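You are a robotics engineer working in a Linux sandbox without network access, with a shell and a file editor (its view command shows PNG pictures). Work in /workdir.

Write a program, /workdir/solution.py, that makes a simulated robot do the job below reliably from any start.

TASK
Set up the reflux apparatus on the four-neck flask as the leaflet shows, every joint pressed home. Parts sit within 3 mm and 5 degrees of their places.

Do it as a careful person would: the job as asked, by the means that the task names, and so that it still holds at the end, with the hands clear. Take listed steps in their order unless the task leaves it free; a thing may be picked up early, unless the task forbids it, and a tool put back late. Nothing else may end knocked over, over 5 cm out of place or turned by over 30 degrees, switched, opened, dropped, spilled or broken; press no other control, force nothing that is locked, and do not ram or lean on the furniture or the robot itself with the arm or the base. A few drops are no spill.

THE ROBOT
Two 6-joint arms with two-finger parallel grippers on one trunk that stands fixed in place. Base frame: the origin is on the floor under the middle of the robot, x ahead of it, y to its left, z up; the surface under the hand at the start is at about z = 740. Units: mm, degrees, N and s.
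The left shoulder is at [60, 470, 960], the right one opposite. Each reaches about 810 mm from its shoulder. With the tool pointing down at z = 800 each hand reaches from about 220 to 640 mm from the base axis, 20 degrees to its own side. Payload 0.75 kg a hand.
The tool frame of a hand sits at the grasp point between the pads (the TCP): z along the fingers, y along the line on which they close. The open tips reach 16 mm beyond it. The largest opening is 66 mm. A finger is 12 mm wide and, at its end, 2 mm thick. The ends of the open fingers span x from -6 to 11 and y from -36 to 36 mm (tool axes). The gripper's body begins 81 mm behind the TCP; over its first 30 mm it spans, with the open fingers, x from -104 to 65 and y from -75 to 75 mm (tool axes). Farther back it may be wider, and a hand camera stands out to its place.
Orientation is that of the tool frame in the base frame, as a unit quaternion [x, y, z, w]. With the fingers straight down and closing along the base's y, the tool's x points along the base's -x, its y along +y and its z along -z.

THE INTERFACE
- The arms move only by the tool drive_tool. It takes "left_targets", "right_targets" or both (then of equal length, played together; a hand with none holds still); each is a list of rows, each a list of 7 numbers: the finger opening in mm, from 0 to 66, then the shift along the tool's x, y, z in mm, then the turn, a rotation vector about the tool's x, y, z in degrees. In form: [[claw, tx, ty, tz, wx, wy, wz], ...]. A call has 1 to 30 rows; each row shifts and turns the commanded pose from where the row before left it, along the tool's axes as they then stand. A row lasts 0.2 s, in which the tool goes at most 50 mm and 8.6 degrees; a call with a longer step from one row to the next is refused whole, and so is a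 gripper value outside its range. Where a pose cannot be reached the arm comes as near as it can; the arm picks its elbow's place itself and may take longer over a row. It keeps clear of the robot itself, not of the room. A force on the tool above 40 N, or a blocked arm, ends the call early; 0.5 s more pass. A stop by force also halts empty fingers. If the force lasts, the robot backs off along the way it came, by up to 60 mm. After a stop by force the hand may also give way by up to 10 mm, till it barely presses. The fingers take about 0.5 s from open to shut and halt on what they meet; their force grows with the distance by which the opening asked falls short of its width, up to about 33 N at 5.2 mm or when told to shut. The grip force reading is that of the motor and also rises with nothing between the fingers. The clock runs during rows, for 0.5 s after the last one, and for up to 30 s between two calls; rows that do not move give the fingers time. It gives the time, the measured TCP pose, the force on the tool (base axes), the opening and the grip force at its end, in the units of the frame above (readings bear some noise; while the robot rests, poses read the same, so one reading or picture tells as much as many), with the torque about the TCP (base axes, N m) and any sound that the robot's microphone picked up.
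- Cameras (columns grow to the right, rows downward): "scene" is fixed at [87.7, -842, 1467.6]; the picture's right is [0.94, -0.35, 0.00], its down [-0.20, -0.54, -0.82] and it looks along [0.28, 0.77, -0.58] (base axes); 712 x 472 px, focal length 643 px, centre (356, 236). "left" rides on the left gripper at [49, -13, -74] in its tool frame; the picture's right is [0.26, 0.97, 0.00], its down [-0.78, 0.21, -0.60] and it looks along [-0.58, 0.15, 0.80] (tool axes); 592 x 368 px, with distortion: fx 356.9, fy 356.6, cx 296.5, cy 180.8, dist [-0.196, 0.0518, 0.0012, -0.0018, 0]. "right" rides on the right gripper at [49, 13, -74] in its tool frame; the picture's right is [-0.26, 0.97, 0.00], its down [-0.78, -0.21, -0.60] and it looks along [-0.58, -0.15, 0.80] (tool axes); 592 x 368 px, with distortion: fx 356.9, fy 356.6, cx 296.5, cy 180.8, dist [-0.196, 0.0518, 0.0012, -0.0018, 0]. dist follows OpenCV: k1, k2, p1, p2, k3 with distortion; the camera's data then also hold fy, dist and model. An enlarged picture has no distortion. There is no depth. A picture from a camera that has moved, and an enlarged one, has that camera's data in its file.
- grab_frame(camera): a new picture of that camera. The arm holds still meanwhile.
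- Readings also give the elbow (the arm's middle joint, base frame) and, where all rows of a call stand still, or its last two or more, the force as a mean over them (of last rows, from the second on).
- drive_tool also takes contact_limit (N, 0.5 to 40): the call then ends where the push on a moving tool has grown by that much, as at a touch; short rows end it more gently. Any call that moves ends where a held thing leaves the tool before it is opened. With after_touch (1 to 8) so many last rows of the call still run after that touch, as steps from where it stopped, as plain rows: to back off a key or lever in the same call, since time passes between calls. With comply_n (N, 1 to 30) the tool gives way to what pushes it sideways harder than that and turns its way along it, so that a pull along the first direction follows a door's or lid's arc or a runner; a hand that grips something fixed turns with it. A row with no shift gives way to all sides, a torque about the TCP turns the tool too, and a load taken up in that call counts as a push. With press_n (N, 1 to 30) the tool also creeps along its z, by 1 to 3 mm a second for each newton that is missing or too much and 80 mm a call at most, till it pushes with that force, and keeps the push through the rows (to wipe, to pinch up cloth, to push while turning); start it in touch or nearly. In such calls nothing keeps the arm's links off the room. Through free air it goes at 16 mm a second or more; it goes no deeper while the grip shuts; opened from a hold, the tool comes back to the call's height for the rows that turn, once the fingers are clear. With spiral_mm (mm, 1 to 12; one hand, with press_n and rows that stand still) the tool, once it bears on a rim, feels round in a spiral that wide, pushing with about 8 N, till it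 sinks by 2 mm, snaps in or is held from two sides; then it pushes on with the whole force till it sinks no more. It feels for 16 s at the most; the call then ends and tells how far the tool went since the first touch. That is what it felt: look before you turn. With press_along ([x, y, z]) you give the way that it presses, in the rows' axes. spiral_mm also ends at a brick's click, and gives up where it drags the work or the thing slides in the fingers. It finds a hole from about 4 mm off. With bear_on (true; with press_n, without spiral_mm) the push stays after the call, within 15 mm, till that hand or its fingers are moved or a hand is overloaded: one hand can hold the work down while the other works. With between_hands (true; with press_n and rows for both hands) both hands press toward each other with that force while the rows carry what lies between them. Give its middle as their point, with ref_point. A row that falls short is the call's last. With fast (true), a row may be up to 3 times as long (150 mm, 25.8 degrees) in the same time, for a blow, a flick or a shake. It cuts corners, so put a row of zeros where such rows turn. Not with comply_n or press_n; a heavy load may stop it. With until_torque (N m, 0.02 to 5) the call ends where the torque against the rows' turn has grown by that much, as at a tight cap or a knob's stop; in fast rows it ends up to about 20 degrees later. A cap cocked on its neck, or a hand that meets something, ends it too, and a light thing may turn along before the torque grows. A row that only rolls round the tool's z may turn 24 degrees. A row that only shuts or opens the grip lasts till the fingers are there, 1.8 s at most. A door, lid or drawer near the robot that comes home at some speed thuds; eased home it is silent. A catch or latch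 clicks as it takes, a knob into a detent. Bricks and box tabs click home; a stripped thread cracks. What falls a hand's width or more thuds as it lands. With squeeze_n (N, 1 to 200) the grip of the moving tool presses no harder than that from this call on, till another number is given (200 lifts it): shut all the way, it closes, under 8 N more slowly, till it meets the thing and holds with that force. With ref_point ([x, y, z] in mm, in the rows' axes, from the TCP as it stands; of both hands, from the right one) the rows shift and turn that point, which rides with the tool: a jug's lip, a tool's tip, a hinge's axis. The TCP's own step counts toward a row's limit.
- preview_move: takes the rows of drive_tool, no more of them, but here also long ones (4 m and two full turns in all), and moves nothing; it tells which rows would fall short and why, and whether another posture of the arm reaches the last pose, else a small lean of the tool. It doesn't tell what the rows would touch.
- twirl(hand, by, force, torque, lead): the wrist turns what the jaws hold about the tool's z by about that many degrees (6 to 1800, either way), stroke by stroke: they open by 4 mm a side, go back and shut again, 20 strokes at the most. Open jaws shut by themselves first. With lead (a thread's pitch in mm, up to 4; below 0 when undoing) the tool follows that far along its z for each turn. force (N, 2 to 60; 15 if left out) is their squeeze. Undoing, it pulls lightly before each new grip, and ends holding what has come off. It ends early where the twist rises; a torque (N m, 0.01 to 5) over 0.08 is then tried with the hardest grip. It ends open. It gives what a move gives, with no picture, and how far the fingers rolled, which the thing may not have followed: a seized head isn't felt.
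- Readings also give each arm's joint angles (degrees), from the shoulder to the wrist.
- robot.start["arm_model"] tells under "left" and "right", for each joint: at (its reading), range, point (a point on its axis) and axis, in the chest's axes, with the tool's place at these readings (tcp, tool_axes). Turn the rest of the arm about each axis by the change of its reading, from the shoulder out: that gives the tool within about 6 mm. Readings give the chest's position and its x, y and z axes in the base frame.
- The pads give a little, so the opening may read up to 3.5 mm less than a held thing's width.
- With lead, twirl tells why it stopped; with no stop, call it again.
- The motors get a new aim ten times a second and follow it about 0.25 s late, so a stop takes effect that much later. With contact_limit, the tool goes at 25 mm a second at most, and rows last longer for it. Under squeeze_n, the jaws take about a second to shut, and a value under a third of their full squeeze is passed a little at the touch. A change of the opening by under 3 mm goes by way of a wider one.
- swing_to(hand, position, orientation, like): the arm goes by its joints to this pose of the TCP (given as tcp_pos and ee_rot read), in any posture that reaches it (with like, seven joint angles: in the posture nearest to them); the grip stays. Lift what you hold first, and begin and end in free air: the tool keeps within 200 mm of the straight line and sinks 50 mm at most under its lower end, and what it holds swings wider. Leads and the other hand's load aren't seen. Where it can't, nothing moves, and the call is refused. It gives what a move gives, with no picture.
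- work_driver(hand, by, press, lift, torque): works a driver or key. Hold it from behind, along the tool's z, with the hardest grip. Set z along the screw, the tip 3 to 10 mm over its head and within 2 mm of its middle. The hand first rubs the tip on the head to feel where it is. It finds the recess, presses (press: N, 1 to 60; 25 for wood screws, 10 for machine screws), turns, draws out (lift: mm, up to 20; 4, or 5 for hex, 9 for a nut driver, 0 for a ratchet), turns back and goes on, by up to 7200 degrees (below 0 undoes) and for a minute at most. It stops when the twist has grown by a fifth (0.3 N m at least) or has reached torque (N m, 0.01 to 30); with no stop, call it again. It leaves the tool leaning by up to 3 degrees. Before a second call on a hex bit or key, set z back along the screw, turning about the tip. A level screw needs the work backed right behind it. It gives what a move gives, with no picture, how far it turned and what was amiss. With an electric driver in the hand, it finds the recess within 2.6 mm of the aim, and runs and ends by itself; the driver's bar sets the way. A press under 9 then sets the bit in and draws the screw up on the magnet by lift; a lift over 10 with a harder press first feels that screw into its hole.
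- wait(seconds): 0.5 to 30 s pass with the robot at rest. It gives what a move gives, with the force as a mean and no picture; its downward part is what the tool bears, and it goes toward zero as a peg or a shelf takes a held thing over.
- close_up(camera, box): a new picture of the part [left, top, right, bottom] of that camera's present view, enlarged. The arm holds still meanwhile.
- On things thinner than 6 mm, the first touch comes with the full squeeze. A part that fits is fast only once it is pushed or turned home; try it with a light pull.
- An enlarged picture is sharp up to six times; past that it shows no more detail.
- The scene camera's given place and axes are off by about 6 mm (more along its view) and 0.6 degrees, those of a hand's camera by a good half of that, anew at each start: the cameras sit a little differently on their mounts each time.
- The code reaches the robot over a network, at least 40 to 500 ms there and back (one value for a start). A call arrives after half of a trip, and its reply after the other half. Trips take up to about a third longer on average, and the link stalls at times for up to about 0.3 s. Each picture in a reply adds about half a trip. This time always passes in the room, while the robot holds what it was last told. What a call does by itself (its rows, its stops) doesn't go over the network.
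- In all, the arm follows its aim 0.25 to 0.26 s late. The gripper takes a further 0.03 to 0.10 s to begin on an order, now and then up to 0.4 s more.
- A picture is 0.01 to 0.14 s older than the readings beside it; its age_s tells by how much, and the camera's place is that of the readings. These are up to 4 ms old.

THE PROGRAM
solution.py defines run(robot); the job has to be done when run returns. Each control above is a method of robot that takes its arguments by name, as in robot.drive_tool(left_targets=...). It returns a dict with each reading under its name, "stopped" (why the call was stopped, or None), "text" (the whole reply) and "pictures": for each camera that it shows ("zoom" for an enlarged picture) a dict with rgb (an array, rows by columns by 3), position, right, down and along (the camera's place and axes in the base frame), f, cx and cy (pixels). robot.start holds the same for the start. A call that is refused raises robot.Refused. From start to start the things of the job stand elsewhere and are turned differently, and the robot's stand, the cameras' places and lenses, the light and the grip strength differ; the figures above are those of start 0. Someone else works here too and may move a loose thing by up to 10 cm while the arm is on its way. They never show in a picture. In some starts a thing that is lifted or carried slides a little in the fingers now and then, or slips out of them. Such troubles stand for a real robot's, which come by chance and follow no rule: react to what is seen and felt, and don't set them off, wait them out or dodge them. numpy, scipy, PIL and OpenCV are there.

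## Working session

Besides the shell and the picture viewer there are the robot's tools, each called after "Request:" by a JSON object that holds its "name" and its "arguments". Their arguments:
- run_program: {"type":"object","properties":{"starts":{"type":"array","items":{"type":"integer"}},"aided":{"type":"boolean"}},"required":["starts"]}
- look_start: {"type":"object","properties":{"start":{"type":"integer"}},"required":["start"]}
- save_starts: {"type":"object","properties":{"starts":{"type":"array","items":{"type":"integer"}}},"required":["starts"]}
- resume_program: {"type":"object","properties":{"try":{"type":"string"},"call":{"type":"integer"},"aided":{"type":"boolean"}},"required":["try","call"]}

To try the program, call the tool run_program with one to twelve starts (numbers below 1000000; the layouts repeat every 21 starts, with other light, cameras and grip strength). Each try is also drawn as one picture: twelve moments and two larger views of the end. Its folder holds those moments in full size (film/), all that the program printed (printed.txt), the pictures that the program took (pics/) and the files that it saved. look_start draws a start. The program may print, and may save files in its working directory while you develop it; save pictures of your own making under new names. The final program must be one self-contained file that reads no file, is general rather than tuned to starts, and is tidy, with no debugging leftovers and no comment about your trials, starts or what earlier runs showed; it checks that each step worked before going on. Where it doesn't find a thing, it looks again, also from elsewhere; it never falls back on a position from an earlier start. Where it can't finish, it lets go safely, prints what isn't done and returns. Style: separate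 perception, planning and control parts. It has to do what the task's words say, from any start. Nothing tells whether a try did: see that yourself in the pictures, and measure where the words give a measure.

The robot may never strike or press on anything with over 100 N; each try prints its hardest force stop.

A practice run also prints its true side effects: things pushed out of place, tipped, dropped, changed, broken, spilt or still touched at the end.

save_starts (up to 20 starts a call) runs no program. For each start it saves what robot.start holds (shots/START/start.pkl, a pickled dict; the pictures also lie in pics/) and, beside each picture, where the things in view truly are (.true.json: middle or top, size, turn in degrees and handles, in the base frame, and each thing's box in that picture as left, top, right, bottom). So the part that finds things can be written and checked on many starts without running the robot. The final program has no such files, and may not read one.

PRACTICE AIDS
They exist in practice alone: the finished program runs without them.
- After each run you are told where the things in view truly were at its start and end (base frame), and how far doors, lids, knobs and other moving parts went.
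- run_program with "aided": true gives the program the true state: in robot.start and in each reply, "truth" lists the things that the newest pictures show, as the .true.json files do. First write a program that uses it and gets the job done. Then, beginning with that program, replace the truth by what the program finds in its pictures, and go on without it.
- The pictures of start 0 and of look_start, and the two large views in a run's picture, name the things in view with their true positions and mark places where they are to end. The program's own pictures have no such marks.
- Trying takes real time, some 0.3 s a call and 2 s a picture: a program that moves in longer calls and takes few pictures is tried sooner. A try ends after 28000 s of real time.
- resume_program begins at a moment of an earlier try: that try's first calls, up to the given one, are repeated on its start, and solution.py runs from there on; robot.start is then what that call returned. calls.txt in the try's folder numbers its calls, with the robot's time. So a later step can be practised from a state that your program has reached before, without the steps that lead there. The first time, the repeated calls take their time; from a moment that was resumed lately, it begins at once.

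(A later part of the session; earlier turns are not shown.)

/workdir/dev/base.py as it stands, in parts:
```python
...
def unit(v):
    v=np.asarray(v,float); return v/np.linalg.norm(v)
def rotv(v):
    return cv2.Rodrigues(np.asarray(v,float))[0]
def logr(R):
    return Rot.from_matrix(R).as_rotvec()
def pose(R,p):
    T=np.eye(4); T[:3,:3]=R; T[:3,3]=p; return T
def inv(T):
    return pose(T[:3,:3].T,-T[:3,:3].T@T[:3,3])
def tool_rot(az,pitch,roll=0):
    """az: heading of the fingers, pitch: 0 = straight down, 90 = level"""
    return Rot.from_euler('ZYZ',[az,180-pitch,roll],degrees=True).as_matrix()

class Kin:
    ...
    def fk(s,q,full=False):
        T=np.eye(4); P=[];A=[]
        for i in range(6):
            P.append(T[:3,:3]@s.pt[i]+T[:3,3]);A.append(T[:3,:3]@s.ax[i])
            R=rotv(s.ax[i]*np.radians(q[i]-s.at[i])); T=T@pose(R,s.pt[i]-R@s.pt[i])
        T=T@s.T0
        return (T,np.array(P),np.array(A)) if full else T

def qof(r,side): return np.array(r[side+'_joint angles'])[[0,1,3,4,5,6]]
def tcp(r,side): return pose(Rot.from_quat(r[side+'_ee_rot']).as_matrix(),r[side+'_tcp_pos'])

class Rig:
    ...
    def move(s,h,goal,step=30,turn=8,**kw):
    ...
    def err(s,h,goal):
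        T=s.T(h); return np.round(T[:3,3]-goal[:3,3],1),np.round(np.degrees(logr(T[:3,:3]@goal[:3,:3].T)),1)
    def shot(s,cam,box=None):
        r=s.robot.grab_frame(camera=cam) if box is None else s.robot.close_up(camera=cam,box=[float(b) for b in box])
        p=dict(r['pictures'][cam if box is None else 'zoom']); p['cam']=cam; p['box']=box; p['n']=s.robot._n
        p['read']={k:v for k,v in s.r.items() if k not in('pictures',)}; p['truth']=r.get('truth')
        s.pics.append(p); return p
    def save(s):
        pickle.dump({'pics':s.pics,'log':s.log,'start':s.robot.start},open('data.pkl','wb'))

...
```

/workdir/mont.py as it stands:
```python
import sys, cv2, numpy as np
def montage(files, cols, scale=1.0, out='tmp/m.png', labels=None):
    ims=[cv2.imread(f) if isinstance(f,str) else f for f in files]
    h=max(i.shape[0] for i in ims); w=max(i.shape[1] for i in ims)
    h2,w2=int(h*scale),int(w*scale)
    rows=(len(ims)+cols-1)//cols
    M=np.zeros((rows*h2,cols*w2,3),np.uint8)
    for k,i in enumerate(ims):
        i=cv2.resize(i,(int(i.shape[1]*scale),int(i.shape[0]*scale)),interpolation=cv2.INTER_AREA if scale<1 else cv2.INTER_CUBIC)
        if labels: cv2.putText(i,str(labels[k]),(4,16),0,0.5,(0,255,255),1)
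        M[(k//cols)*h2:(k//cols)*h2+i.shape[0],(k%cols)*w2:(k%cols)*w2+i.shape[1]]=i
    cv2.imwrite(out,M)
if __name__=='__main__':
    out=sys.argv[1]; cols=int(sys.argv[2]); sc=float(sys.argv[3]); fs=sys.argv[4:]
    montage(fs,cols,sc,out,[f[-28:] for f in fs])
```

```bash
cd /workdir; cut -c1-330 runs/004_start0/printed.txt; python3 mont.py tmp/a.png 3 1 $(ls runs/004_start0/pics/*right.png | tail -n 12)
```

```text
/workdir/runs/004_start0 True 2
[400, -200, 1100] 0 0 0 err [-2.9 -0.5  0.2] [0.1 0.3 0. ] [38.5, 16.0, 0.0, 60.8, 0.3, 103.3, 38.6] [-5.2, -3.0, -3.5] fk [ 0.2 -0.2  0.6] 3.5
  pic 4.6
[400, -100, 1100] 0 0 0 err [-0.4 -2.1  2.3] [ 0.6 -0.1  0.1] [47.2, 41.0, 0.0, 18.0, 0.4, 120.5, 47.2] [-2.5, -3.8, -2.2] fk [-0.2  0.  -0.1] 6.0
  pic 7.5
[400, -300, 1100] 0 0 0 err [ 0.3 -0.6 -3.1] [ 0.3  0.6 -0.3] [26.1, 4.8, 0.0, 77.0, 0.7, 98.6, 26.5] [5.2, 2.0, 2.1] fk [-0.  -0.3  0.2] 8.9
  pic 9.9
[300, -200, 1100] 0 0 0 err [ 0.6 -0.8 -2.9] [0.2 0.3 0.1] [48.0, 0.8, 0.0, 82.0, 0.5, 97.4, 47.9] [4.0, 4.3, 2.9] fk [-0.5 -0.2 -0. ] 11.7
  pic 12.8
[450, -200, 1050] 0 0 0 err [-3.3 -1.4  1.1] [ 0.3  0.5 -0.3] [34.6, 23.4, 0.0, 59.0, 0.5, 97.7, 34.9] [-6.8, -3.4, -3.3] fk [-0.  -0.1  0.6] 14.4
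  pic 15.7
[400, -200, 1050] 0 0 40 err [ 1.8 -1.4 -5.2] [-0.2  0.8  0.4] [38.0, 15.5, 0.0, 72.4, 0.4, 92.9, 77.6] [5.8, 3.5, 2.5] fk [-0.2 -0.2 -0.3] 17.2
  pic 18.6
[400, -200, 1050] 0 0 -40 err [ 0.3 -2.7 -5.6] [-0.2  1.  -0.7] [38.0, 15.2, 0.0, 72.9, 0.3, 92.9, -1.3] [0.4, 0.2, -0.4] fk [-0.1 -0.4 -0.2] 21.1
  pic 22.2
[400, -200, 1050] 45 30 0 err [-0.8  0.3 -3.4] [-0.2  0.9  0.2] [36.4, -3.6, 0.0, 101.7, 5.9, 53.3, -11.0] [4.3, 2.9, 1.6] fk [-0.1 -0.1 -0.2] 23.8
  pic 25.2
[400, -200, 1050] 45 30 90 err [-0.3 -0.8 -3.2] [-0.   0.3  0. ] [36.3, -4.1, 0.0, 102.4, 5.8, 52.3, 78.9] [2.6, 2.0, 0.3] fk [-0.2 -0.3  0.2] 28.0
  pic 29.6
[400, -200, 1050] 45 30 165 err [-1.6 -1.1 -3.7] [-0.2  0.4  0.7] [36.3, -4.1, 0.0, 102.4, 6.0, 52.6, 153.2] [2.7, 1.8, 1.0] fk [-0.  -0.   0.3] 31.9
  pic 33.4
[400, -200, 1050] 45 60 165 err [-2.2  2.  -1.9] [-0.2  0.2  0.5] [34.4, -13.7, 0.0, 126.6, 51.4, 12.3, 108.6] [3.1, 3.4, 0.2] fk [ 0.3 -0.4  0.3] 34.7
  pic 35.9
[400, -200, 1050] 45 90 165 err [-2.3  0.2  3.2] [ 0.4 -0.   0.3] [33.0, -6.8, 0.0, 141.9, 162.9, 46.8, -2.8] [1.1, 0.8, 2.3] fk [-0.1  0.   0.7] 37.3
  pic 38.5
[400, -200, 1050] 45 60 90 err [-2.3 -4.3 -9.9] [ 0.2  1.6 -0.4] [33.5, -13.7, 0.0, 127.8, 54.7, 12.6, 31.3] [-0.1, 0.0, -0.8] fk [-0.2  0.1  0.4] 40.7
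  pic 42.1
[400, -200, 1050] 45 60 0 err [-2.1 -3.9 -6.6] [ 0.   0.8 -0.2] [33.6, -13.9, 0.0, 127.6, 53.1, 12.4, -57.9] [-0.7, 0.7, 0.0] fk [ 0.2 -0.5 -0.4] 44.7
  pic 45.8
[1, 0, 0] [397.2, -201.5, 1049.8] [-3.8 -1.5 -0.2] [0.1 0.  0.8] [38.5, 14.2, 0.0, 73.3, 0.1, 92.5, 37.6] [-5.7, -3.7, -2.2]
[1, 0, 0] [397.9, -202.2, 1049.7] [-4.1 -2.2 -0.3] [0.1 0.  0.7] [38.4, 14.2, 0.0, 73.2, 0.2, 92.6, 37.6] [-4.4, -3.1, -1.8]
[1, 0, 0] [398.8, -201.5, 1049.3] [-4.2 -1.5 -0.7] [0.1 0.1 0.7] [38.3, 14.4, 0.0, 73.0, 0.2, 92.6, 37.6] [-4.6, -3.3, -1.9]
[1, 0, 0] [400.4, -201.0, 1049.0] [-3.6 -1.  -1. ] [0.1 0.1 0.5] [38.2, 14.8, 0.0, 72.5, 0.2, 92.8, 37.6] [-4.9, -3.4, -2.5]
[1, 0, 0] [401.1, -201.4, 1049.7] [-3.9 -1.4 -0.3] [-0.   0.2  0.5] [38.1, 15.0, 0.0, 72.1, 0.2, 93.1, 37.6] [-5.5, -4.1, -2.2]
[1, 0, 0] [401.6, -201.3, 1049.2] [-4.4 -1.3 -0.8] [-0.   0.2  0.5] [38.1, 15.1, 0.0, 72.0, 0.2, 93.1, 37.6] [-4.9, -3.3, -2.4]
[1, 0, 0] [402.9, -201.4, 1049.7] [-4.1 -1.4 -0.3] [-0.   0.3  0.3] [38.0, 15.3, 0.0, 71.7, 0.2, 93.2, 37.6] [-3.6, -3.4, -2.3]
[1, 0, 0] [403.8, -201.3, 1049.3] [-4.2 -1.3 -0.7] [-0.   0.3  0.2] [37.9, 15.4, 0.0, 71.6, 0.2, 93.2, 37.6] [-5.8, -2.7, -2.5]
[-1, 0, 0] [404.0, -201.6, 1049.8] [-3.  -1.6 -0.2] [-0.   0.2  0.2] [37.9, 15.5, 0.0, 71.4, 0.2, 93.4, 37.6] [-4.1, -3.3, -2.1]
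[-1, 0, 0] [404.1, -201.6, 1049.8] [-1.9 -1.6 -0.2] [-0.   0.2  0.2] [37.9, 15.5, 0.0, 71.3, 0.2, 93.4, 37.6] [-3.1, -1.4, -0.9]
[-1, 0, 0] [404.2, -201.5, 1049.8] [-0.8 -1.5 -0.2] [0.1 0.2 0.2] [37.9, 15.5, 0.0, 71.3, 0.2, 93.3, 37.6] [0.4, 0.8, 0.5]
[-1, 0, 0] [404.3, -201.4, 1049.8] [ 0.3 -1.4 -0.2] [0.1 0.2 0.2] [37.9, 15.5, 0.0, 71.3, 0.2, 93.3, 37.6] [1.9, 1.4, 1.0]
[-1, 0, 0] [403.9, -201.5, 1047.8] [ 0.9 -1.5 -2.2] [-0.1  0.5  0.2] [37.9, 15.5, 0.0, 71.8, 0.2, 93.1, 37.6] [3.5, 2.9, 1.6]
[-1, 0, 0] [403.8, -201.5, 1047.7] [ 1.8 -1.5 -2.3] [-0.1  0.5  0.2] [37.9, 15.5, 0.0, 71.8, 0.2, 93.1, 37.6] [3.9, 2.0, 2.4]
[-1, 0, 0] [402.8, -202.4, 1044.9] [ 1.8 -2.4 -5.1] [-0.3  0.6  0.2] [37.9, 15.5, 0.0, 72.3, 0.2, 92.9, 37.7] [4.9, 3.6, 2.2]
[-1, 0, 0] [402.5, -202.4, 1043.9] [ 2.5 -2.4 -6.1] [-0.3  0.7  0.1] [37.9, 15.5, 0.0, 72.5, 0.2, 92.8, 37.8] [5.5, 4.0, 1.9]
[-1, 0, 0] [401.7, -201.9, 1044.7] [ 2.7 -1.9 -5.3] [-0.3  0.7  0.1] [38.0, 15.4, 0.0, 72.6, 0.2, 92.8, 37.9] [5.4, 3.8, 1.4]
[-1, 0, 0] [400.8, -202.6, 1044.1] [ 2.8 -2.6 -5.9] [-0.3  0.8  0.1] [38.0, 15.2, 0.0, 72.8, 0.2, 92.8, 37.9] [5.6, 3.5, 2.6]
[-1, 0, 0] [399.5, -202.2, 1044.4] [ 2.5 -2.2 -5.6] [-0.3  0.7  0.1] [38.2, 15.0, 0.0, 73.1, 0.2, 92.7, 38.0] [4.9, 3.7, 2.6]
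[-1, 0, 0] [398.8, -202.7, 1044.1] [ 2.8 -2.7 -5.9] [-0.3  0.7  0.1] [38.2, 14.9, 0.0, 73.4, 0.2, 92.6, 38.0] [5.0, 3.1, 1.8]
[0, 0, 1] [398.4, -203.0, 1044.3] [ 2.4 -3.  -6.7] [-0.5  0.8  0.1] [38.2, 14.8, 0.0, 73.4, 0.2, 92.7, 38.0] [3.7, 2.2, 0.1]
[0, 0, 1] [398.4, -202.9, 1044.7] [ 2.4 -2.9 -7.3] [-0.5  0.8  0.1] [38.2, 14.8, 0.0, 73.4, 0.2, 92.7, 38.1] [4.6, 1.3, 1.0]
[0, 0, 1] [396.7, -203.4, 1045.4] [ 0.7 -3.4 -7.6] [-0.5  1.   0.1] [38.3, 14.7, 0.0, 73.4, 0.2, 93.1, 38.1] [1.0, 0.2, -1.3]
[0, 0, 1] [396.7, -203.3, 1045.6] [ 0.7 -3.3 -8.4] [-0.5  1.   0.1] [38.3, 14.7, 0.0, 73.4, 0.2, 93.1, 38.1] [0.7, 0.6, -1.4]
[0, 0, 1] [396.3, -203.8, 1046.2] [ 0.3 -3.8 -8.8] [-0.6  1.1  0.1] [38.3, 14.6, 0.0, 73.3, 0.2, 93.3, 38.1] [-0.4, -1.2, -2.0]
[0, 0, 1] [396.4, -203.6, 1047.2] [ 0.4 -3.6 -8.8] [-0.6  1.   0.1] [38.3, 14.6, 0.0, 73.1, 0.2, 93.5, 38.1] [0.5, -0.8, -3.2]
[0, 0, 1] [396.4, -203.4, 1049.0] [ 0.4 -3.4 -8. ] [-0.6  1.   0.1] [38.3, 14.6, 0.0, 72.9, 0.2, 93.7, 38.1] [-0.3, -0.8, -2.7]
[0, 0, 1] [396.4, -203.3, 1049.2] [ 0.4 -3.3 -8.8] [-0.5  1.   0.1] [38.3, 14.6, 0.0, 72.8, 0.2, 93.7, 38.1] [1.0, -0.5, -2.3]
[0, 0, -1] [396.4, -203.3, 1049.4] [ 0.4 -3.3 -7.6] [-0.5  1.   0.1] [38.3, 14.6, 0.0, 72.8, 0.2, 93.7, 38.1] [1.1, 0.5, -2.4]
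[0, 0, -1] [396.4, -203.5, 1049.4] [ 0.4 -3.5 -6.6] [-0.5  1.   0.1] [38.3, 14.6, 0.0, 72.8, 0.2, 93.7, 38.2] [2.0, 1.2, -1.1]
[0, 0, -1] [396.7, -202.8, 1049.5] [ 0.7 -2.8 -5.5] [-0.5  0.8  0.1] [38.3, 14.6, 0.0, 72.8, 0.2, 93.5, 38.2] [4.2, 2.1, 0.4]
[0, 0, -1] [397.1, -202.5, 1049.5] [ 1.1 -2.5 -4.5] [-0.3  0.7  0.1] [38.3, 14.6, 0.0, 72.8, 0.2, 93.4, 38.2] [2.8, 2.1, 1.0]
[0, 0, -1] [397.5, -202.1, 1049.2] [ 1.5 -2.1 -3.8] [-0.1  0.5  0.1] [38.3, 14.6, 0.0, 72.8, 0.2, 93.1, 38.2] [4.0, 4.1, 2.1]
[0, 0, -1] [397.7, -202.1, 1048.1] [ 1.7 -2.1 -3.9] [-0.1  0.5  0.1] [38.3, 14.5, 0.0, 73.1, 0.2, 92.9, 38.2] [4.4, 2.2, 1.7]
[0, 0, -1] [397.5, -202.0, 1047.1] [ 1.5 -2.  -3.9] [-0.1  0.5  0.1] [38.3, 14.5, 0.0, 73.3, 0.2, 92.7, 38.2] [4.3, 2.9, 1.8]
[0, 0, -1] [397.5, -202.2, 1045.9] [ 1.5 -2.2 -4.1] [-0.2  0.5  0.1] [38.3, 14.5, 0.0, 73.5, 0.2, 92.5, 38.2] [3.9, 2.9, 2.4]
[0, 0, -1] [397.5, -202.0, 1044.9] [ 1.5 -2.  -4.1] [-0.2  0.5  0.1] [38.3, 14.5, 0.0, 73.7, 0.2, 92.3, 38.2] [4.9, 3.1, 1.6]
[0, 0, -1] [397.4, -202.0, 1044.9] [ 1.4 -2.  -3.1] [-0.2  0.5  0.1] [38.3, 14.5, 0.0, 73.8, 0.2, 92.3, 38.2] [4.6, 2.4, 2.7]
[0, 0, -1] [397.4, -202.2, 1043.5] [ 1.4 -2.2 -3.5] [-0.2  0.5  0.1] [38.4, 14.5, 0.0, 74.0, 0.2, 92.0, 38.2] [3.9, 3.7, 2.4]
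[0, 0, -1] [397.4, -201.8, 1041.9] [ 1.4 -1.8 -4.1] [-0.2  0.5  0.1] [38.4, 14.5, 0.0, 74.3, 0.2, 91.8, 38.2] [5.2, 2.8, 1.6]
81.10111832618713
dict_keys(['stopped', 'text', 'time', 'left_tcp_pos', 'left_ee_rot', 'left_ft_force', 'left_moment', 'left_grip_width', 'left_finger_force', 'left_joint angles', 'left_elbow', 'right_tcp_pos', 'right_ee_rot', 'right_ft_force', 'right_moment', 'right_grip_width', 'right_finger_force', 'right_joint angles', 'right_elbow', "right j
[{'name': 'red septum', 'centre': [283.0, -95.0, 761.0], 'size': [26.0, 26.0, 42.0], 'yaw': -60.0, 'tilt': 0, 'foot_top_z': [740.0, 782.0]}, {'name': 'thermometer adapter', 'centre': [430.0, -278.0, 769.0], 'size': [24.0, 24.0, 58.0], 'yaw': -40.0, 'tilt': 0, 'foot_top_z': [740.0, 798.0]}, {'name': 'dropping funnel', 'centre': [
{'stopped': None, 'text': 'right hand would fall short: row 1, 2 (row 1: the arm is stretched; short by 155.0 mm and 0.0 degrees; no clear posture reaches the last pose from here)', 'right hand would fall short': 'row 1, 2 (row 1: the arm is stretched; short by 155.0 mm and 0.0 degrees; no clear posture reaches the last pose fro
```

View /workdir/tmp/a.png

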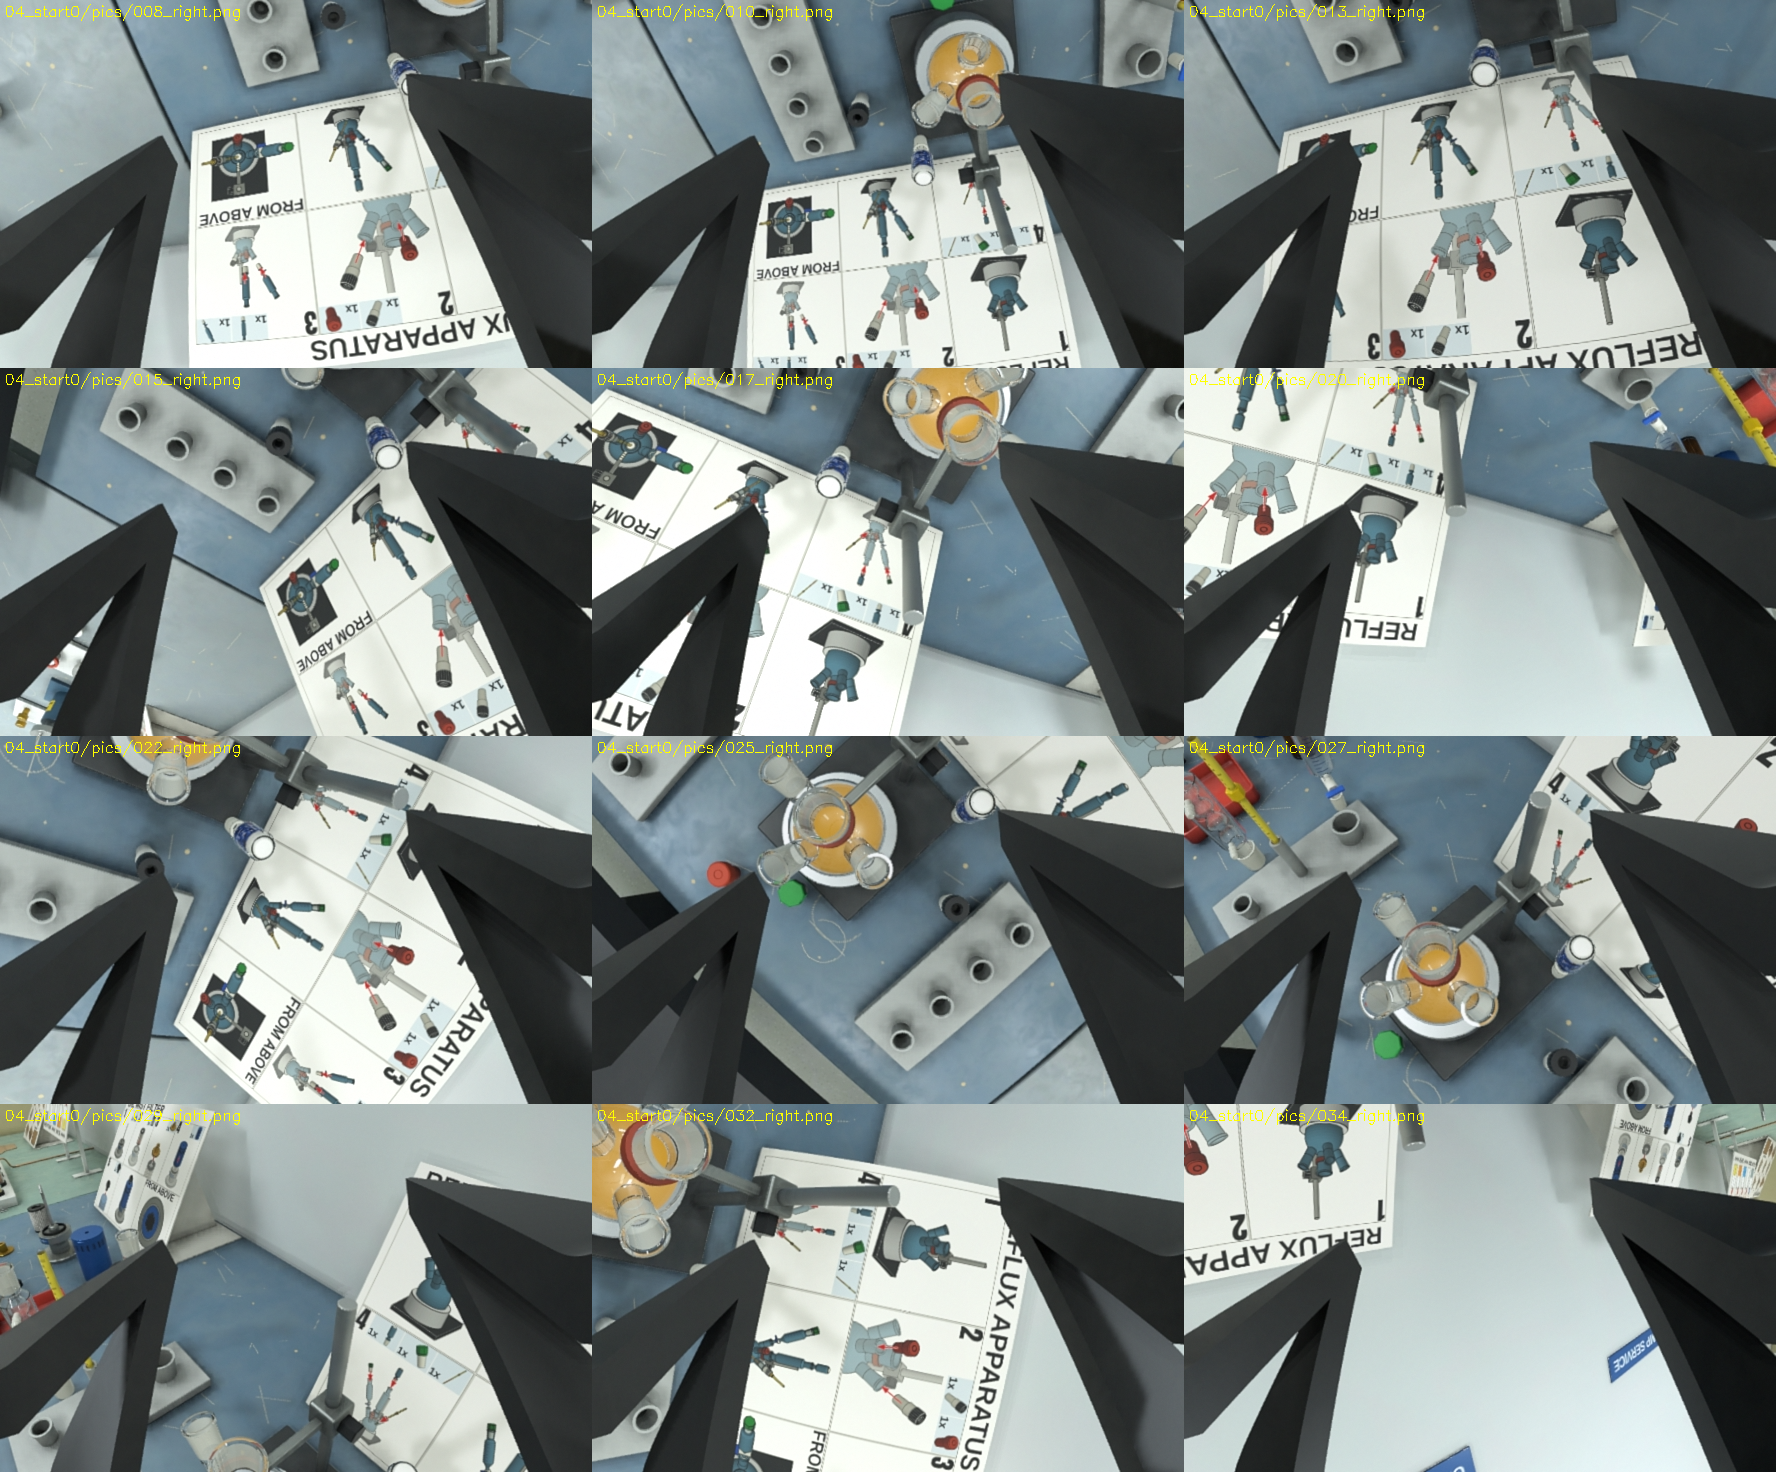

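```bash
cd /workdir; cat >> dev/base.py <<'EOF'

def cam_T(p): return pose(Rot.from_matrix(np.column_stack([p['right'],p['down'],p['along']])).as_matrix(),p['position'])
def project(p,X,T=None):
    T=cam_T(p) if T is None else T
    Y=(np.asarray(X,float)-T[:3,3])@T[:3,:3]; x=Y[...,0]/Y[...,2]; y=Y[...,1]/Y[...,2]
    if 'dist' in p:
        k1,k2,p1,p2,_=p['dist']; r=x*x+y*y; d=1+k1*r+k2*r*r
        x,y=x*d+2*p1*x*y+p2*(r+2*x*x),y*d+p1*(r+2*y*y)+2*p2*x*y
    return np.stack([p['f']*x+p['cx'],p.get('fy',p['f'])*y+p['cy']],-1)
def ik(k,T,q0):
    q=np.array(q0,float)
    for it in range(60):
        F,P,A=k.fk(q,True)
        e=np.r_[T[:3,3]-F[:3,3],200*logr(T[:3,:3]@F[:3,:3].T)]
        if np.linalg.norm(e)<.05: break
        J=np.c_[np.cross(A,F[:3,3]-P),200*A].T
        dq=np.degrees(np.linalg.solve(J.T@J+25*np.eye(6),J.T@e)); dq*=min(1,20/np.abs(dq).max())
        q=np.clip(q+dq,k.rng[:,0],k.rng[:,1])
    return q,np.linalg.norm(e)
def view_pose(mount,target,az,el,dist,spin=0):
    """camera looks at target with heading az, el degrees below the horizon"""
    C=Rot.from_euler('ZYZ',[az,90+el,-90+spin],degrees=True).as_matrix()
    return pose(C,np.array(target)-dist*C[:,2])@inv(mount)
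def lowest(T):
    P=np.array([[x,y,z] for x in(-104,65) for y in(-75,75) for z in(-81,-130)]+[[0,36,16],[0,-36,16]])
    return (P@T[:3,:3].T+T[:3,3])
EOF
cat > solution.py <<'EOF'
import sys
sys.path.insert(0,'/workdir/dev')
from base import *
def run(robot):
    g=Rig(robot); rng=np.random.default_rng(0)
    M={h:inv(tcp(robot.start,h))@cam_T(robot.start['pictures'][h]) for h in g.cmd}
    park={'left':pose(tool_rot(0,0),[250,520,1120]),'right':pose(tool_rot(0,0),[250,-520,1120])}
    for h in park: g.move(h,park[h])
    g.shot('scene')
    for x in (200,330,460):
        for y in (130,240,350): g.shot('scene',[x,y,x+180,y+120])
    for h,sg in (('right',1),('left',-1)):
        n=0
        while n<30:
            tgt=[rng.uniform(300,520),rng.uniform(-330,200),760]
            az=sg*rng.uniform(-20,110); el=rng.uniform(45,100); spin=rng.uniform(-40,40) if n<22 else rng.uniform(-180,180)
            G=view_pose(M[h],tgt,az,el,rng.uniform(330,480),spin)
            if lowest(G)[:,2].min()<1030 or G[0,3]<150: continue
            q0=qof(g.r,h); q=q0; ok=True
            A=g.cmd[h]; w=logr(A[:3,:3].T@G[:3,:3])
            for t in np.linspace(0,1,12)[1:]:
                X=pose(A[:3,:3]@rotv(w*t),A[:3,3]*(1-t)+t*G[:3,3]); q,e=ik(g.kin[h],X,q)
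                if e>.5 or lowest(X)[:,2].min()<1015 or q[2]<12 or abs(q[4])<8: ok=False;break
            if not ok: continue
            g.move(h,G,45); g.shot(h); n+=1
            print(h,n,*g.err(h,G),qof(g.r,h))
        r=robot.swing_to(hand=h,position=list(park[h][:3,3]),orientation=list(Rot.from_matrix(park[h][:3,:3]).as_quat()),like=[0,0,0,90,0,90,0]); g.r=r; g.cmd[h]=park[h]
        print(r['text'],*g.err(h,park[h]))
        g.move(h,park[h]);print(*g.err(h,park[h]))
    g.save()
EOF
```

```text
(no output)
```

Request:
{"name": "run_program", "arguments": {"starts": [0], "aided": true}}

```text
start 0: the program ran to its end; ended at 157 s after 136 calls; force stops 0; side effects: none; picture: runs/005_start0/film.png
truly, at the start (base frame, mm): red septum middle [283.0, -95.0, 761.0], turned -60.0 degrees; thermometer adapter middle [430.0, -278.0, 769.0], turned -40.0 degrees; dropping funnel middle [452.0, 132.0, 830.0], turned -7.0 degrees; bulb condenser middle [316.0, 131.0, 834.0], turned 168.0 degrees; yellow thermometer middle [359.0, 70.0, 861.0], turned -89.0 degrees; green stopper middle [324.0, -160.0, 762.0], turned -53.0 degrees; drying tube middle [501.0, -217.0, 795.0], turned -82.0 degrees; glassware holder middle [359.0, 70.0, 782.0], turned -89.0 degrees; glassware holder middle [380.0, -350.0, 759.0], turned -90.0 degrees; scrap tray middle [315.0, 295.0, 754.0], turned -90.0 degrees; leaflet middle [637.0, -281.0, 873.0], turned -91.0 degrees; clogged cartridge middle [470.0, 280.0, 770.0], turned -90.0 degrees
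truly, at the end (base frame, mm): red septum middle [283.0, -95.0, 761.0], turned -60.0 degrees; thermometer adapter middle [430.0, -278.0, 769.0], turned -40.0 degrees; dropping funnel middle [452.0, 132.0, 830.0], turned -7.0 degrees; bulb condenser middle [316.0, 131.0, 834.0], turned 168.0 degrees; yellow thermometer middle [359.0, 70.0, 861.0], turned -89.0 degrees; green stopper middle [324.0, -160.0, 762.0], turned -53.0 degrees; clamp knob middle [300.0, 430.0, 754.0], turned -90.0 degrees; filter base middle [410.0, 530.0, 817.0], turned -90.0 degrees; filter hood middle [450.0, 390.0, 784.0], turned -90.0 degrees; glassware holder middle [380.0, -350.0, 759.0], turned -90.0 degrees; scrap tray middle [315.0, 295.0, 754.0], turned -90.0 degrees

left 9 [0.7 4.2 2. ] [-0.3  0.2 -0.1] [ 38.2  35.5  43.1  10.2  71.8 152.1]
left 10 [ 3.9  0.8 -7.8] [0.1 0.7 0.4] [ 23.1  17.3  66.2  33.3  81.  100.2]
left 11 [-0.7  0.7  6.3] [-0.8 -0.7 -0.2] [ 49.8  14.3  75.5  25.8  71.1 115.4]
left 12 [-0.8 -2.1  0.3] [-0.2  0.1 -0.8] [ 35.  -20.8 121.9  27.5  40.  131.1]
left 13 [ 0.6  1.4 -0.3] [0.  0.3 0.1] [ 46.7  26.5  54.3  22.5  54.5 146. ]
left 14 [-3.4 -1.5  2.1] [-0.2  0.3 -0.4] [ 45.1  31.4  48.4   8.9  74.6 148.8]
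left 15 [-0.4 -0.4  1.5] [-0.2  0.  -0. ] [ 17.1 -19.5 112.4  40.2  56.8 106.5]
left 16 [-3.   3.6 -0.5] [-0.3  0.4 -0.2] [ 36.1  26.1  61.1  14.3  61.  139.3]
left 17 [ 1.9 -0.6 -3.3] [ 0.1  0.4 -0.1] [ 25.2  -1.3 102.   57.1  83.1  54.1]
left 18 [-1.3  3.8 -0.9] [-0.5  0.1 -0.1] [28.4 17.1 69.2 28.3 80.  98.2]
left 19 [ 2.2  0.8 -4.2] [-0.2  0.8 -0.4] [ 35.5  12.   83.8   6.2  43.7 162.2]
left 20 [-1.4  3.3  0.1] [-0.3  0.   0.6] [ 44.5  20.2  64.4   7.1  68.9 145.3]
left 21 [-1.2  2.4 -2.2] [ 0.7 -0.1 -0.2] [ 59.7  36.5  38.7   1.6  52.5 161.8]
left 22 [ 4.6 -2.3 -4. ] [-0.2 -0.   0. ] [ 35.8  -6.  100.4  18.   47.8 137.5]
left 23 [ 0.2  3.3 -1. ] [-0.4  0.1  0.7] [30.4 -5.3 92.6 44.6 83.8 79. ]
left 24 [-0.3  3.1  0.1] [-0.4  0.   0. ] [43.3 30.8 42.3 36.  96.6 97.6]
left 25 [ 3.4 -1.9 -3.4] [0.2 0.3 0.9] [ 47.3  19.   62.6  30.4 106.6  47.6]
left 26 [0.  3.3 0.8] [-0.4 -0.  -0.2] [ 40.4  19.5  72.5  30.8  50.9 123.2]
left 27 [-1.9  1.  -1.1] [ 0.2  0.2 -0. ] [ 51.9  31.8  47.1  16.1  54.4 135. ]
left 28 [ 0.4  1.9 -1. ] [ 0.2 -0.2  0. ] [ 56.7  35.4  46.6  -0.2  62.8 169.6]
left 29 [ 2.7 -0.7 -3.2] [-0.2  0.2  0.7] [ 46.6  10.   72.5   0.5 115.9   7.2]
left 30 [1.3 2.9 0.5] [-0.1 -0.3 -0.4] [ 58.4  25.5  47.3   7.5 114.5  46.9]
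time: 156.3
left_tcp_pos: [251.5, 518.3, 1117.9]
left_ee_rot: [-0.001, 1.0, -0.001, -0.005]
left_ft_force: [2.1, -0.4, 2.1]
left_moment: [-0.04, 0.05, 0.08]
left_grip_width: 66.3
left_finger_force: 0.0
left_joint angles: [-14.1, -28.9, 0.0, 106.2, -0.1, 103.4, -14.1]
left_elbow: [-30.0, 444.6, 1251.0]
right_tcp_pos: [249.6, -519.8, 1116.4]
right_ee_rot: [-0.001, 1.0, 0.0, -0.007]
right_ft_force: [0.3, 0.1, -0.1]
right_moment: [-0.03, -0.02, 0.0]
right_grip_width: 66.1
right_finger_force: 0.1
right_joint angles: [-14.5, -29.1, 0.0, 106.6, -0.2, 103.3, -14.6]
right_elbow: [-32.8, -447.8, 1251.2]
chest position: [-0.0, -0.2, 960.1]
chest axes: [[1.0, 0.0001, 0.0], [-0.0001, 1.0, 0.0], [0.0, 0.0, 1.0]] [ 1.5 -1.7 -2.1] [-0.1  0.6  0.1]
[ 1.3 -1.1 -2.9] [-0.1  0.6  0.1]
```

```bash
cd /workdir; cat > dev/ba.py <<'EOF'
import sys; sys.path.insert(0,'/workdir/dev')
from base import *
import scipy.sparse as sp, scipy.sparse.linalg as spl
def norm_pts(p,uv):
    K=np.array([[p['f'],0,p['cx']],[0,p.get('fy',p['f']),p['cy']],[0,0,1]])
    d=np.array(p.get('dist',np.zeros(5)),float)
    return cv2.undistortPointsIter(np.asarray(uv,float).reshape(-1,1,2),K,d,None,None,(3,30,1e-9)).reshape(-1,2)
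def feats(p):
    g=cv2.cvtColor(p['rgb'],cv2.COLOR_RGB2GRAY)
    k,d=cv2.SIFT_create(3000,contrastThreshold=0.012,enable_precise_upscale=True).detectAndCompute(g,None)
    uv=np.array([x.pt for x in k]); d=np.sqrt(d/d.sum(1,keepdims=True))
    return uv,norm_pts(p,uv+OFF),d.astype('f4')
OFF=0.5
def tri(Ts,xs):
    A=np.zeros((3,3));b=np.zeros(3)
    for T,x in zip(Ts,xs):
        d=unit(T[:3,:3]@np.r_[x,1]); M=np.eye(3)-np.outer(d,d); A+=M;b+=M@T[:3,3]
    return np.linalg.solve(A+1e-9*np.eye(3),b)
def match(pics,F,Ts,gate,ratio=.8):
    out=[]
    for i in range(len(pics)):
        for j in range(i):
            S=F[i][2]@F[j][2].T
            b=Ts[i][:3,3]-Ts[j][:3,3]
            if np.linalg.norm(b)<25: continue
            di=np.c_[F[i][1],np.ones(len(F[i][1]))]@Ts[i][:3,:3].T; dj=np.c_[F[j][1],np.ones(len(F[j][1]))]@Ts[j][:3,:3].T
            di/=np.linalg.norm(di,axis=1)[:,None]; dj/=np.linalg.norm(dj,axis=1)[:,None]
            n=np.cross(di,b); n/=np.linalg.norm(n,axis=1)[:,None]
            S[np.abs(n@dj.T)>gate]=0
            a=S.argmax(1); r=np.arange(len(a)); s1=S[r,a].copy(); mutual=S.argmax(0)[a]==r; S[r,a]=0; s2=S.max(1)
            ok=mutual&((2-2*s1)<ratio**2*(2-2*s2))&(s1>.92)
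            I=r[ok];Jx=a[ok]
            c=(di[I]*dj[Jx]).sum(1); t=(-(di[I]@b)+c*(dj[Jx]@b))/(1-c*c+1e-9)
            X=Ts[i][:3,3]+t[:,None]*di[I]; k=(t>120)&(X[:,2]>690)&(X[:,2]<1050)&(t<1200)&(X[:,0]>180)&(X[:,0]<800)
            I=I[k];Jx=Jx[k]
            if len(I)<10: continue
            if gate>.01:
                E,m=cv2.findEssentialMat(F[i][1][I],F[j][1][Jx],np.eye(3),cv2.RANSAC,.999,1/357)
                if m is None or m.sum()<12: continue
                m=m.ravel()>0; I=I[m];Jx=Jx[m]
            out+= [((i,x),(j,y)) for x,y in zip(I,Jx)]
    par={}
    def f(x):
        while par.setdefault(x,x)!=x: par[x]=par[par[x]]; x=par[x]
        return x
    for a,b in out: par[f(a)]=f(b)
    tr={}
    for x in list(par): tr.setdefault(f(x),[]).append(x)
    return [t for t in tr.values() if len(t)>=3 and len({c for c,_ in t})==len(t)]
def skew(v):
    K=np.zeros(v.shape[:-1]+(3,3));K[...,0,1]=-v[...,2];K[...,0,2]=v[...,1];K[...,1,0]=v[...,2];K[...,1,2]=-v[...,0];K[...,2,0]=-v[...,1];K[...,2,1]=v[...,0];return K
def adjust(pics,F,Ts,tracks,group,sig,scales,plane=False):
    T0=[cam_T(p) for p in pics]; nc=max(group)+1
    X=np.array([tri([Ts[c] for c,_ in t],[F[c][1][k] for c,k in t]) for t in tracks])
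    ci=np.array([c for t in tracks for c,_ in t]); pi=np.array([n for n,t in enumerate(tracks) for _ in t]); ob=np.array([F[c][1][k] for t in tracks for c,k in t])
    fs=np.array([min(p['f'],1000) for p in pics])[ci]; Ts=np.array(Ts); group=np.array(group); gi=group[ci]
    rep=[list(group).index(g) for g in range(nc)]
    for sc in scales:
        R=Ts[ci,:3,:3]; D=X[pi]-Ts[ci,:3,3]; Y=np.einsum('nji,nj->ni',R,D); x=Y[:,:2]/Y[:,2:]
        r=(x-ob)*fs[:,None]; e=np.linalg.norm(r,axis=1); w=(Y[:,2]>50)/np.sqrt(1+(e/sc)**2)/.3
        Jy=np.zeros((len(r),2,3));Jy[:,0,0]=Jy[:,1,1]=1;Jy[:,:,2]=-x;Jy*=(fs*w/Y[:,2])[:,None,None]
        JX=Jy@R.transpose(0,2,1); Jc=np.concatenate([-JX,JX@skew(D)],2); r=r*w[:,None]
        V=np.zeros((len(X),3,3));np.add.at(V,pi,JX.transpose(0,2,1)@JX);V+=1e-4*np.eye(3)
        gp=np.zeros((len(X),3));np.add.at(gp,pi,np.einsum('nij,ni->nj',JX,r))
        if plane:
            dz=X[:,2]-740; wz=(abs(dz)<plane)/(1+(dz/(plane/6))**2)/1.**2; V[:,2,2]+=wz; gp[:,2]+=wz*dz
        U=np.zeros((nc,6,6));np.add.at(U,gi,Jc.transpose(0,2,1)@Jc); gc=np.zeros((nc,6));np.add.at(gc,gi,np.einsum('nij,ni->nj',Jc,r))
        for g_,c in enumerate(rep):
            W=1/np.r_[[sig[c][0]]*3,[np.radians(sig[c][1])]*3]**2
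            U[g_]+=np.diag(W); gc[g_]+=W*np.r_[Ts[c,:3,3]-T0[c][:3,3],logr(Ts[c,:3,:3]@T0[c][:3,:3].T)]
        Wb=Jc.transpose(0,2,1)@JX
        rows=(gi[:,None,None]*6+np.arange(6)[:,None]+0*np.arange(3)).ravel(); cols=(pi[:,None,None]*3+0*np.arange(6)[:,None]+np.arange(3)).ravel()
        W=sp.csr_matrix((Wb.ravel(),(rows,cols)),shape=(6*nc,3*len(X)))
        Vi=sp.bsr_matrix((np.linalg.inv(V),np.arange(len(X)),np.arange(len(X)+1))).tocsr()
        S=sp.block_diag(list(U)).toarray()-(W@Vi@W.T).toarray()
        dc=-np.linalg.solve(S,gc.ravel()-W@(Vi@gp.ravel())); X=X-(Vi@(gp.ravel()+W.T@dc)).reshape(-1,3); dc=dc.reshape(-1,6)
        for c in range(len(Ts)): Ts[c,:3,3]+=dc[group[c],:3]; Ts[c,:3,:3]=rotv(dc[group[c],3:])@Ts[c,:3,:3]
    print('tracks',len(X),'obs',len(e),'median',np.median(e),'inl',(e<1).mean())
    return Ts,X,np.bincount(ci[e<1],minlength=len(Ts))
def solve(pics):
    F=[feats(p) for p in pics]; Ts=[cam_T(p) for p in pics]
    keys=[(p['cam'],tuple(np.round(p['position']))) for p in pics]; u={k:n for n,k in enumerate(dict.fromkeys(keys))}; group=[u[k] for k in keys]
    sig=[(6,.6) if p['cam']=='scene' else (10,4) for p in pics]
    tr=match(pics,F,Ts,.12,.75); Ts,X,n=adjust(pics,F,Ts,tr,group,sig,[30,20,10,5,3,2,1,1,1,1])
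    tr=match(pics,F,Ts,.005); Ts,X,n=adjust(pics,F,Ts,tr,group,sig,[3,2,1,1,.5,.5])
    z=X[:,2]; k=abs(z-740)<25
    for it in range(10):
        A=np.c_[X[:,0]-400,X[:,1],np.ones(len(X))]; c=np.linalg.lstsq(A[k],z[k],rcond=None)[0]; k=abs(A@c-z)<max(1.5,12/(1+it))
    print('plane',c,k.sum())
    return Ts,X,n,F,tr,group,sig
if __name__=='__main__':
    D=pickle.load(open(sys.argv[1]+'/data.pkl','rb')); pics=D['pics']
    Ts,X,n,F,tr,group,sig=solve(pics)
    Ts,X,n=adjust(pics,F,Ts,tr,group,sig,[1]*4,plane=20); Ts,X,n=adjust(pics,F,Ts,tr,group,sig,[.5]*4,plane=3)
    for p,T,k in zip(pics,Ts,n):
        C=cam_T(p); p['T']=T; p['inl']=k
        print(p['cam'],k,np.round(T[:3,3]-C[:3,3],1),np.round(np.degrees(logr(T[:3,:3]@C[:3,:3].T)),1))
    D['X']=X; pickle.dump(D,open(sys.argv[1]+'/ba.pkl','wb'))
EOF
time python3 dev/ba.py runs/005_start0
```

```text
tracks 1154 obs 5776 median 0.34350155976535446 inl 0.7931094182825484
tracks 1455 obs 7012 median 0.3597700569156144 inl 0.7447233314318311
plane [ 2.09104893e-02 -3.52954973e-04  7.47828947e+02] 68
tracks 1455 obs 7012 median 0.41138700948653695 inl 0.7314603536794068
tracks 1455 obs 7012 median 0.34997684340828 inl 0.7278950370792926
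scene 101 [ -1.6 -14.8  12.7] [-0.1  0.7  0.1]
scene 1 [ -1.6 -14.8  12.7] [-0.1  0.7  0.1]
scene 9 [ -1.6 -14.8  12.7] [-0.1  0.7  0.1]
scene 0 [ -1.6 -14.8  12.7] [-0.1  0.7  0.1]
scene 12 [ -1.6 -14.8  12.7] [-0.1  0.7  0.1]
scene 0 [ -1.6 -14.8  12.7] [-0.1  0.7  0.1]
scene 0 [ -1.6 -14.8  12.7] [-0.1  0.7  0.1]
scene 59 [ -1.6 -14.8  12.7] [-0.1  0.7  0.1]
scene 84 [ -1.6 -14.8  12.7] [-0.1  0.7  0.1]
scene 50 [ -1.6 -14.8  12.7] [-0.1  0.7  0.1]
right 161 [ 3.1  0.2 -4.9] [-1.9  0.3  1.1]
right 140 [ 2.6  1.3 -6.6] [-2.4  0.6  1.1]
right 186 [ 2.8  6.3 -6.3] [-2.   0.5  1.7]
right 49 [-0.   5.5 -4.7] [-1.8 -0.5  0.8]
right 214 [ 1.5  5.8 -5.2] [-1.8  0.7  1.9]
right 50 [-0.8  6.5 -5.1] [-2.  -0.5  0.8]
right 41 [ 1.   8.2 -5.5] [-2.1 -0.2  1.5]
right 224 [ 4.   4.6 -3. ] [-2.   1.3  1.6]
right 122 [ 1.6 -2.1 -5.4] [-2.3  1.2  1.1]
right 46 [ 1.1  2.5 -5.2] [-2.1  0.   1.2]
right 75 [ 3.7  5.  -3.2] [-2.2  0.3  1.4]
right 131 [ 2.2  4.3 -5.4] [-1.7  0.2  1.3]
right 97 [ 2.3 -1.6 -4.7] [-2.5  1.3  1. ]
right 148 [ 4.4  1.1 -2.6] [-2.4  0.8  1.1]
right 42 [-2.8  2.7 -1.4] [-2.1 -0.8  0.3]
right 156 [ 2.9  5.9 -4.6] [-1.8  1.2  2. ]
right 115 [ 1.8 -1.2 -4.9] [-2.3  1.   1.1]
right 70 [ 4.1  4.9 -3.3] [-2.3 -0.   0.5]
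right 95 [ 2.1  1.5 -4.1] [-2.   0.5  1.4]
right 114 [ 3.3  2.3 -4.2] [-2.5  0.7  1. ]
right 109 [ 0.6  5.9 -6. ] [-1.7  0.2  1.5]
right 59 [ 1.2  7.1 -3.8] [-1.8  0.1  1.9]
right 48 [ 1.2  2.9 -1.5] [-1.7 -0.3  1. ]
right 136 [ 2.5  0.5 -4.8] [-2.3  1.1  1.2]
right 144 [ 0.4  5.5 -1.3] [-1.4  0.8  1.2]
right 105 [ 1.6  0.3 -6.5] [-2.3  1.1  1.3]
right 152 [ 1.2  2.1 -4.1] [-1.5  0.9  1.3]
right 151 [-0.6  1.1  1.4] [-1.5  1.2  0.5]
right 114 [1.7 2.8 0.5] [-1.6  0.5  0.8]
right 37 [ 1.   0.7 -4.2] [-1.7 -0.1  1.3]
left 96 [-2.7 -4.3 -0.8] [ 4.  -2.7 -3.2]
left 91 [-2.2 -6.5 -1.7] [ 3.4 -3.  -2.6]
left 38 [1.6 1.4 2. ] [ 3.6 -1.7 -3.1]
left 20 [ -3.3  -8.6 -16.9] [ 6.5 -0.6 -2.5]
left 41 [-2.8 -0.6  3.2] [ 3.9 -2.6 -3.5]
left 54 [-0.1 -4.9  0.6] [ 4.5 -2.4 -3.1]
left 55 [-2.5 -3.4 -2.2] [ 3.2 -2.3 -3.5]
left 22 [-3.5  1.  -1. ] [ 3.3 -1.8 -3.9]
left 30 [ 1.1 -2.8 -1.3] [ 4.1 -1.8 -2.9]
left 12 [-0.7  3.9 -0.5] [ 2.7 -1.6 -3.3]
left 40 [-3.6  0.5 -2. ] [ 2.6 -2.5 -3.8]
left 29 [-0.2  1.4  0.7] [ 4.1 -1.7 -3.9]
left 107 [-1.3 -6.4 -0.9] [ 4.  -2.8 -2.6]
left 30 [-0.5 -4.2 -0.8] [ 4. -2. -3.]
left 28 [ 0.7  1.2 -0. ] [ 4.1 -1.2 -3.5]
left 30 [ 1.1 -3.4 -2. ] [ 4.3 -1.6 -3.3]
left 28 [-11.2   2.8  -1. ] [ 1.8 -2.7 -3.6]
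left 24 [-3.   4.5 -0.9] [ 2.5 -1.7 -3.6]
left 39 [ 3.3 -1.8 -0.4] [ 4.8 -1.2 -3.5]
left 26 [ 1.3 -2.4  0.4] [ 4.  -1.7 -3.3]
left 141 [-3.5 -5.7 -0. ] [ 3.9 -3.5 -2. ]
left 28 [-0.6  0.8  1.3] [ 4.2 -1.9 -3.6]
left 42 [ 0.1  2.7 -0.4] [ 2.3 -1.6 -3.5]
left 44 [-1.6 -3.9 -1. ] [ 2.3 -2.1 -2.8]
left 31 [-0.4  2.3  3. ] [ 1.6 -0.8 -3.5]
left 68 [-2.7 -4.3 -2. ] [ 3.8 -2.6 -3.5]
left 137 [-2.9 -6.2 -1.3] [ 3.8 -3.  -2.4]
left 76 [-2.4 -4.4  0.1] [ 4.  -2.8 -2.8]
left 29 [-4.1  3.7  6.1] [ 2.6 -0.1 -3.1]
left 21 [-3.3 -2.4  5.1] [ 2.7 -0.8 -2.9]
real	0m51.721s
user	1m35.020s
sys	0m1.504s
```

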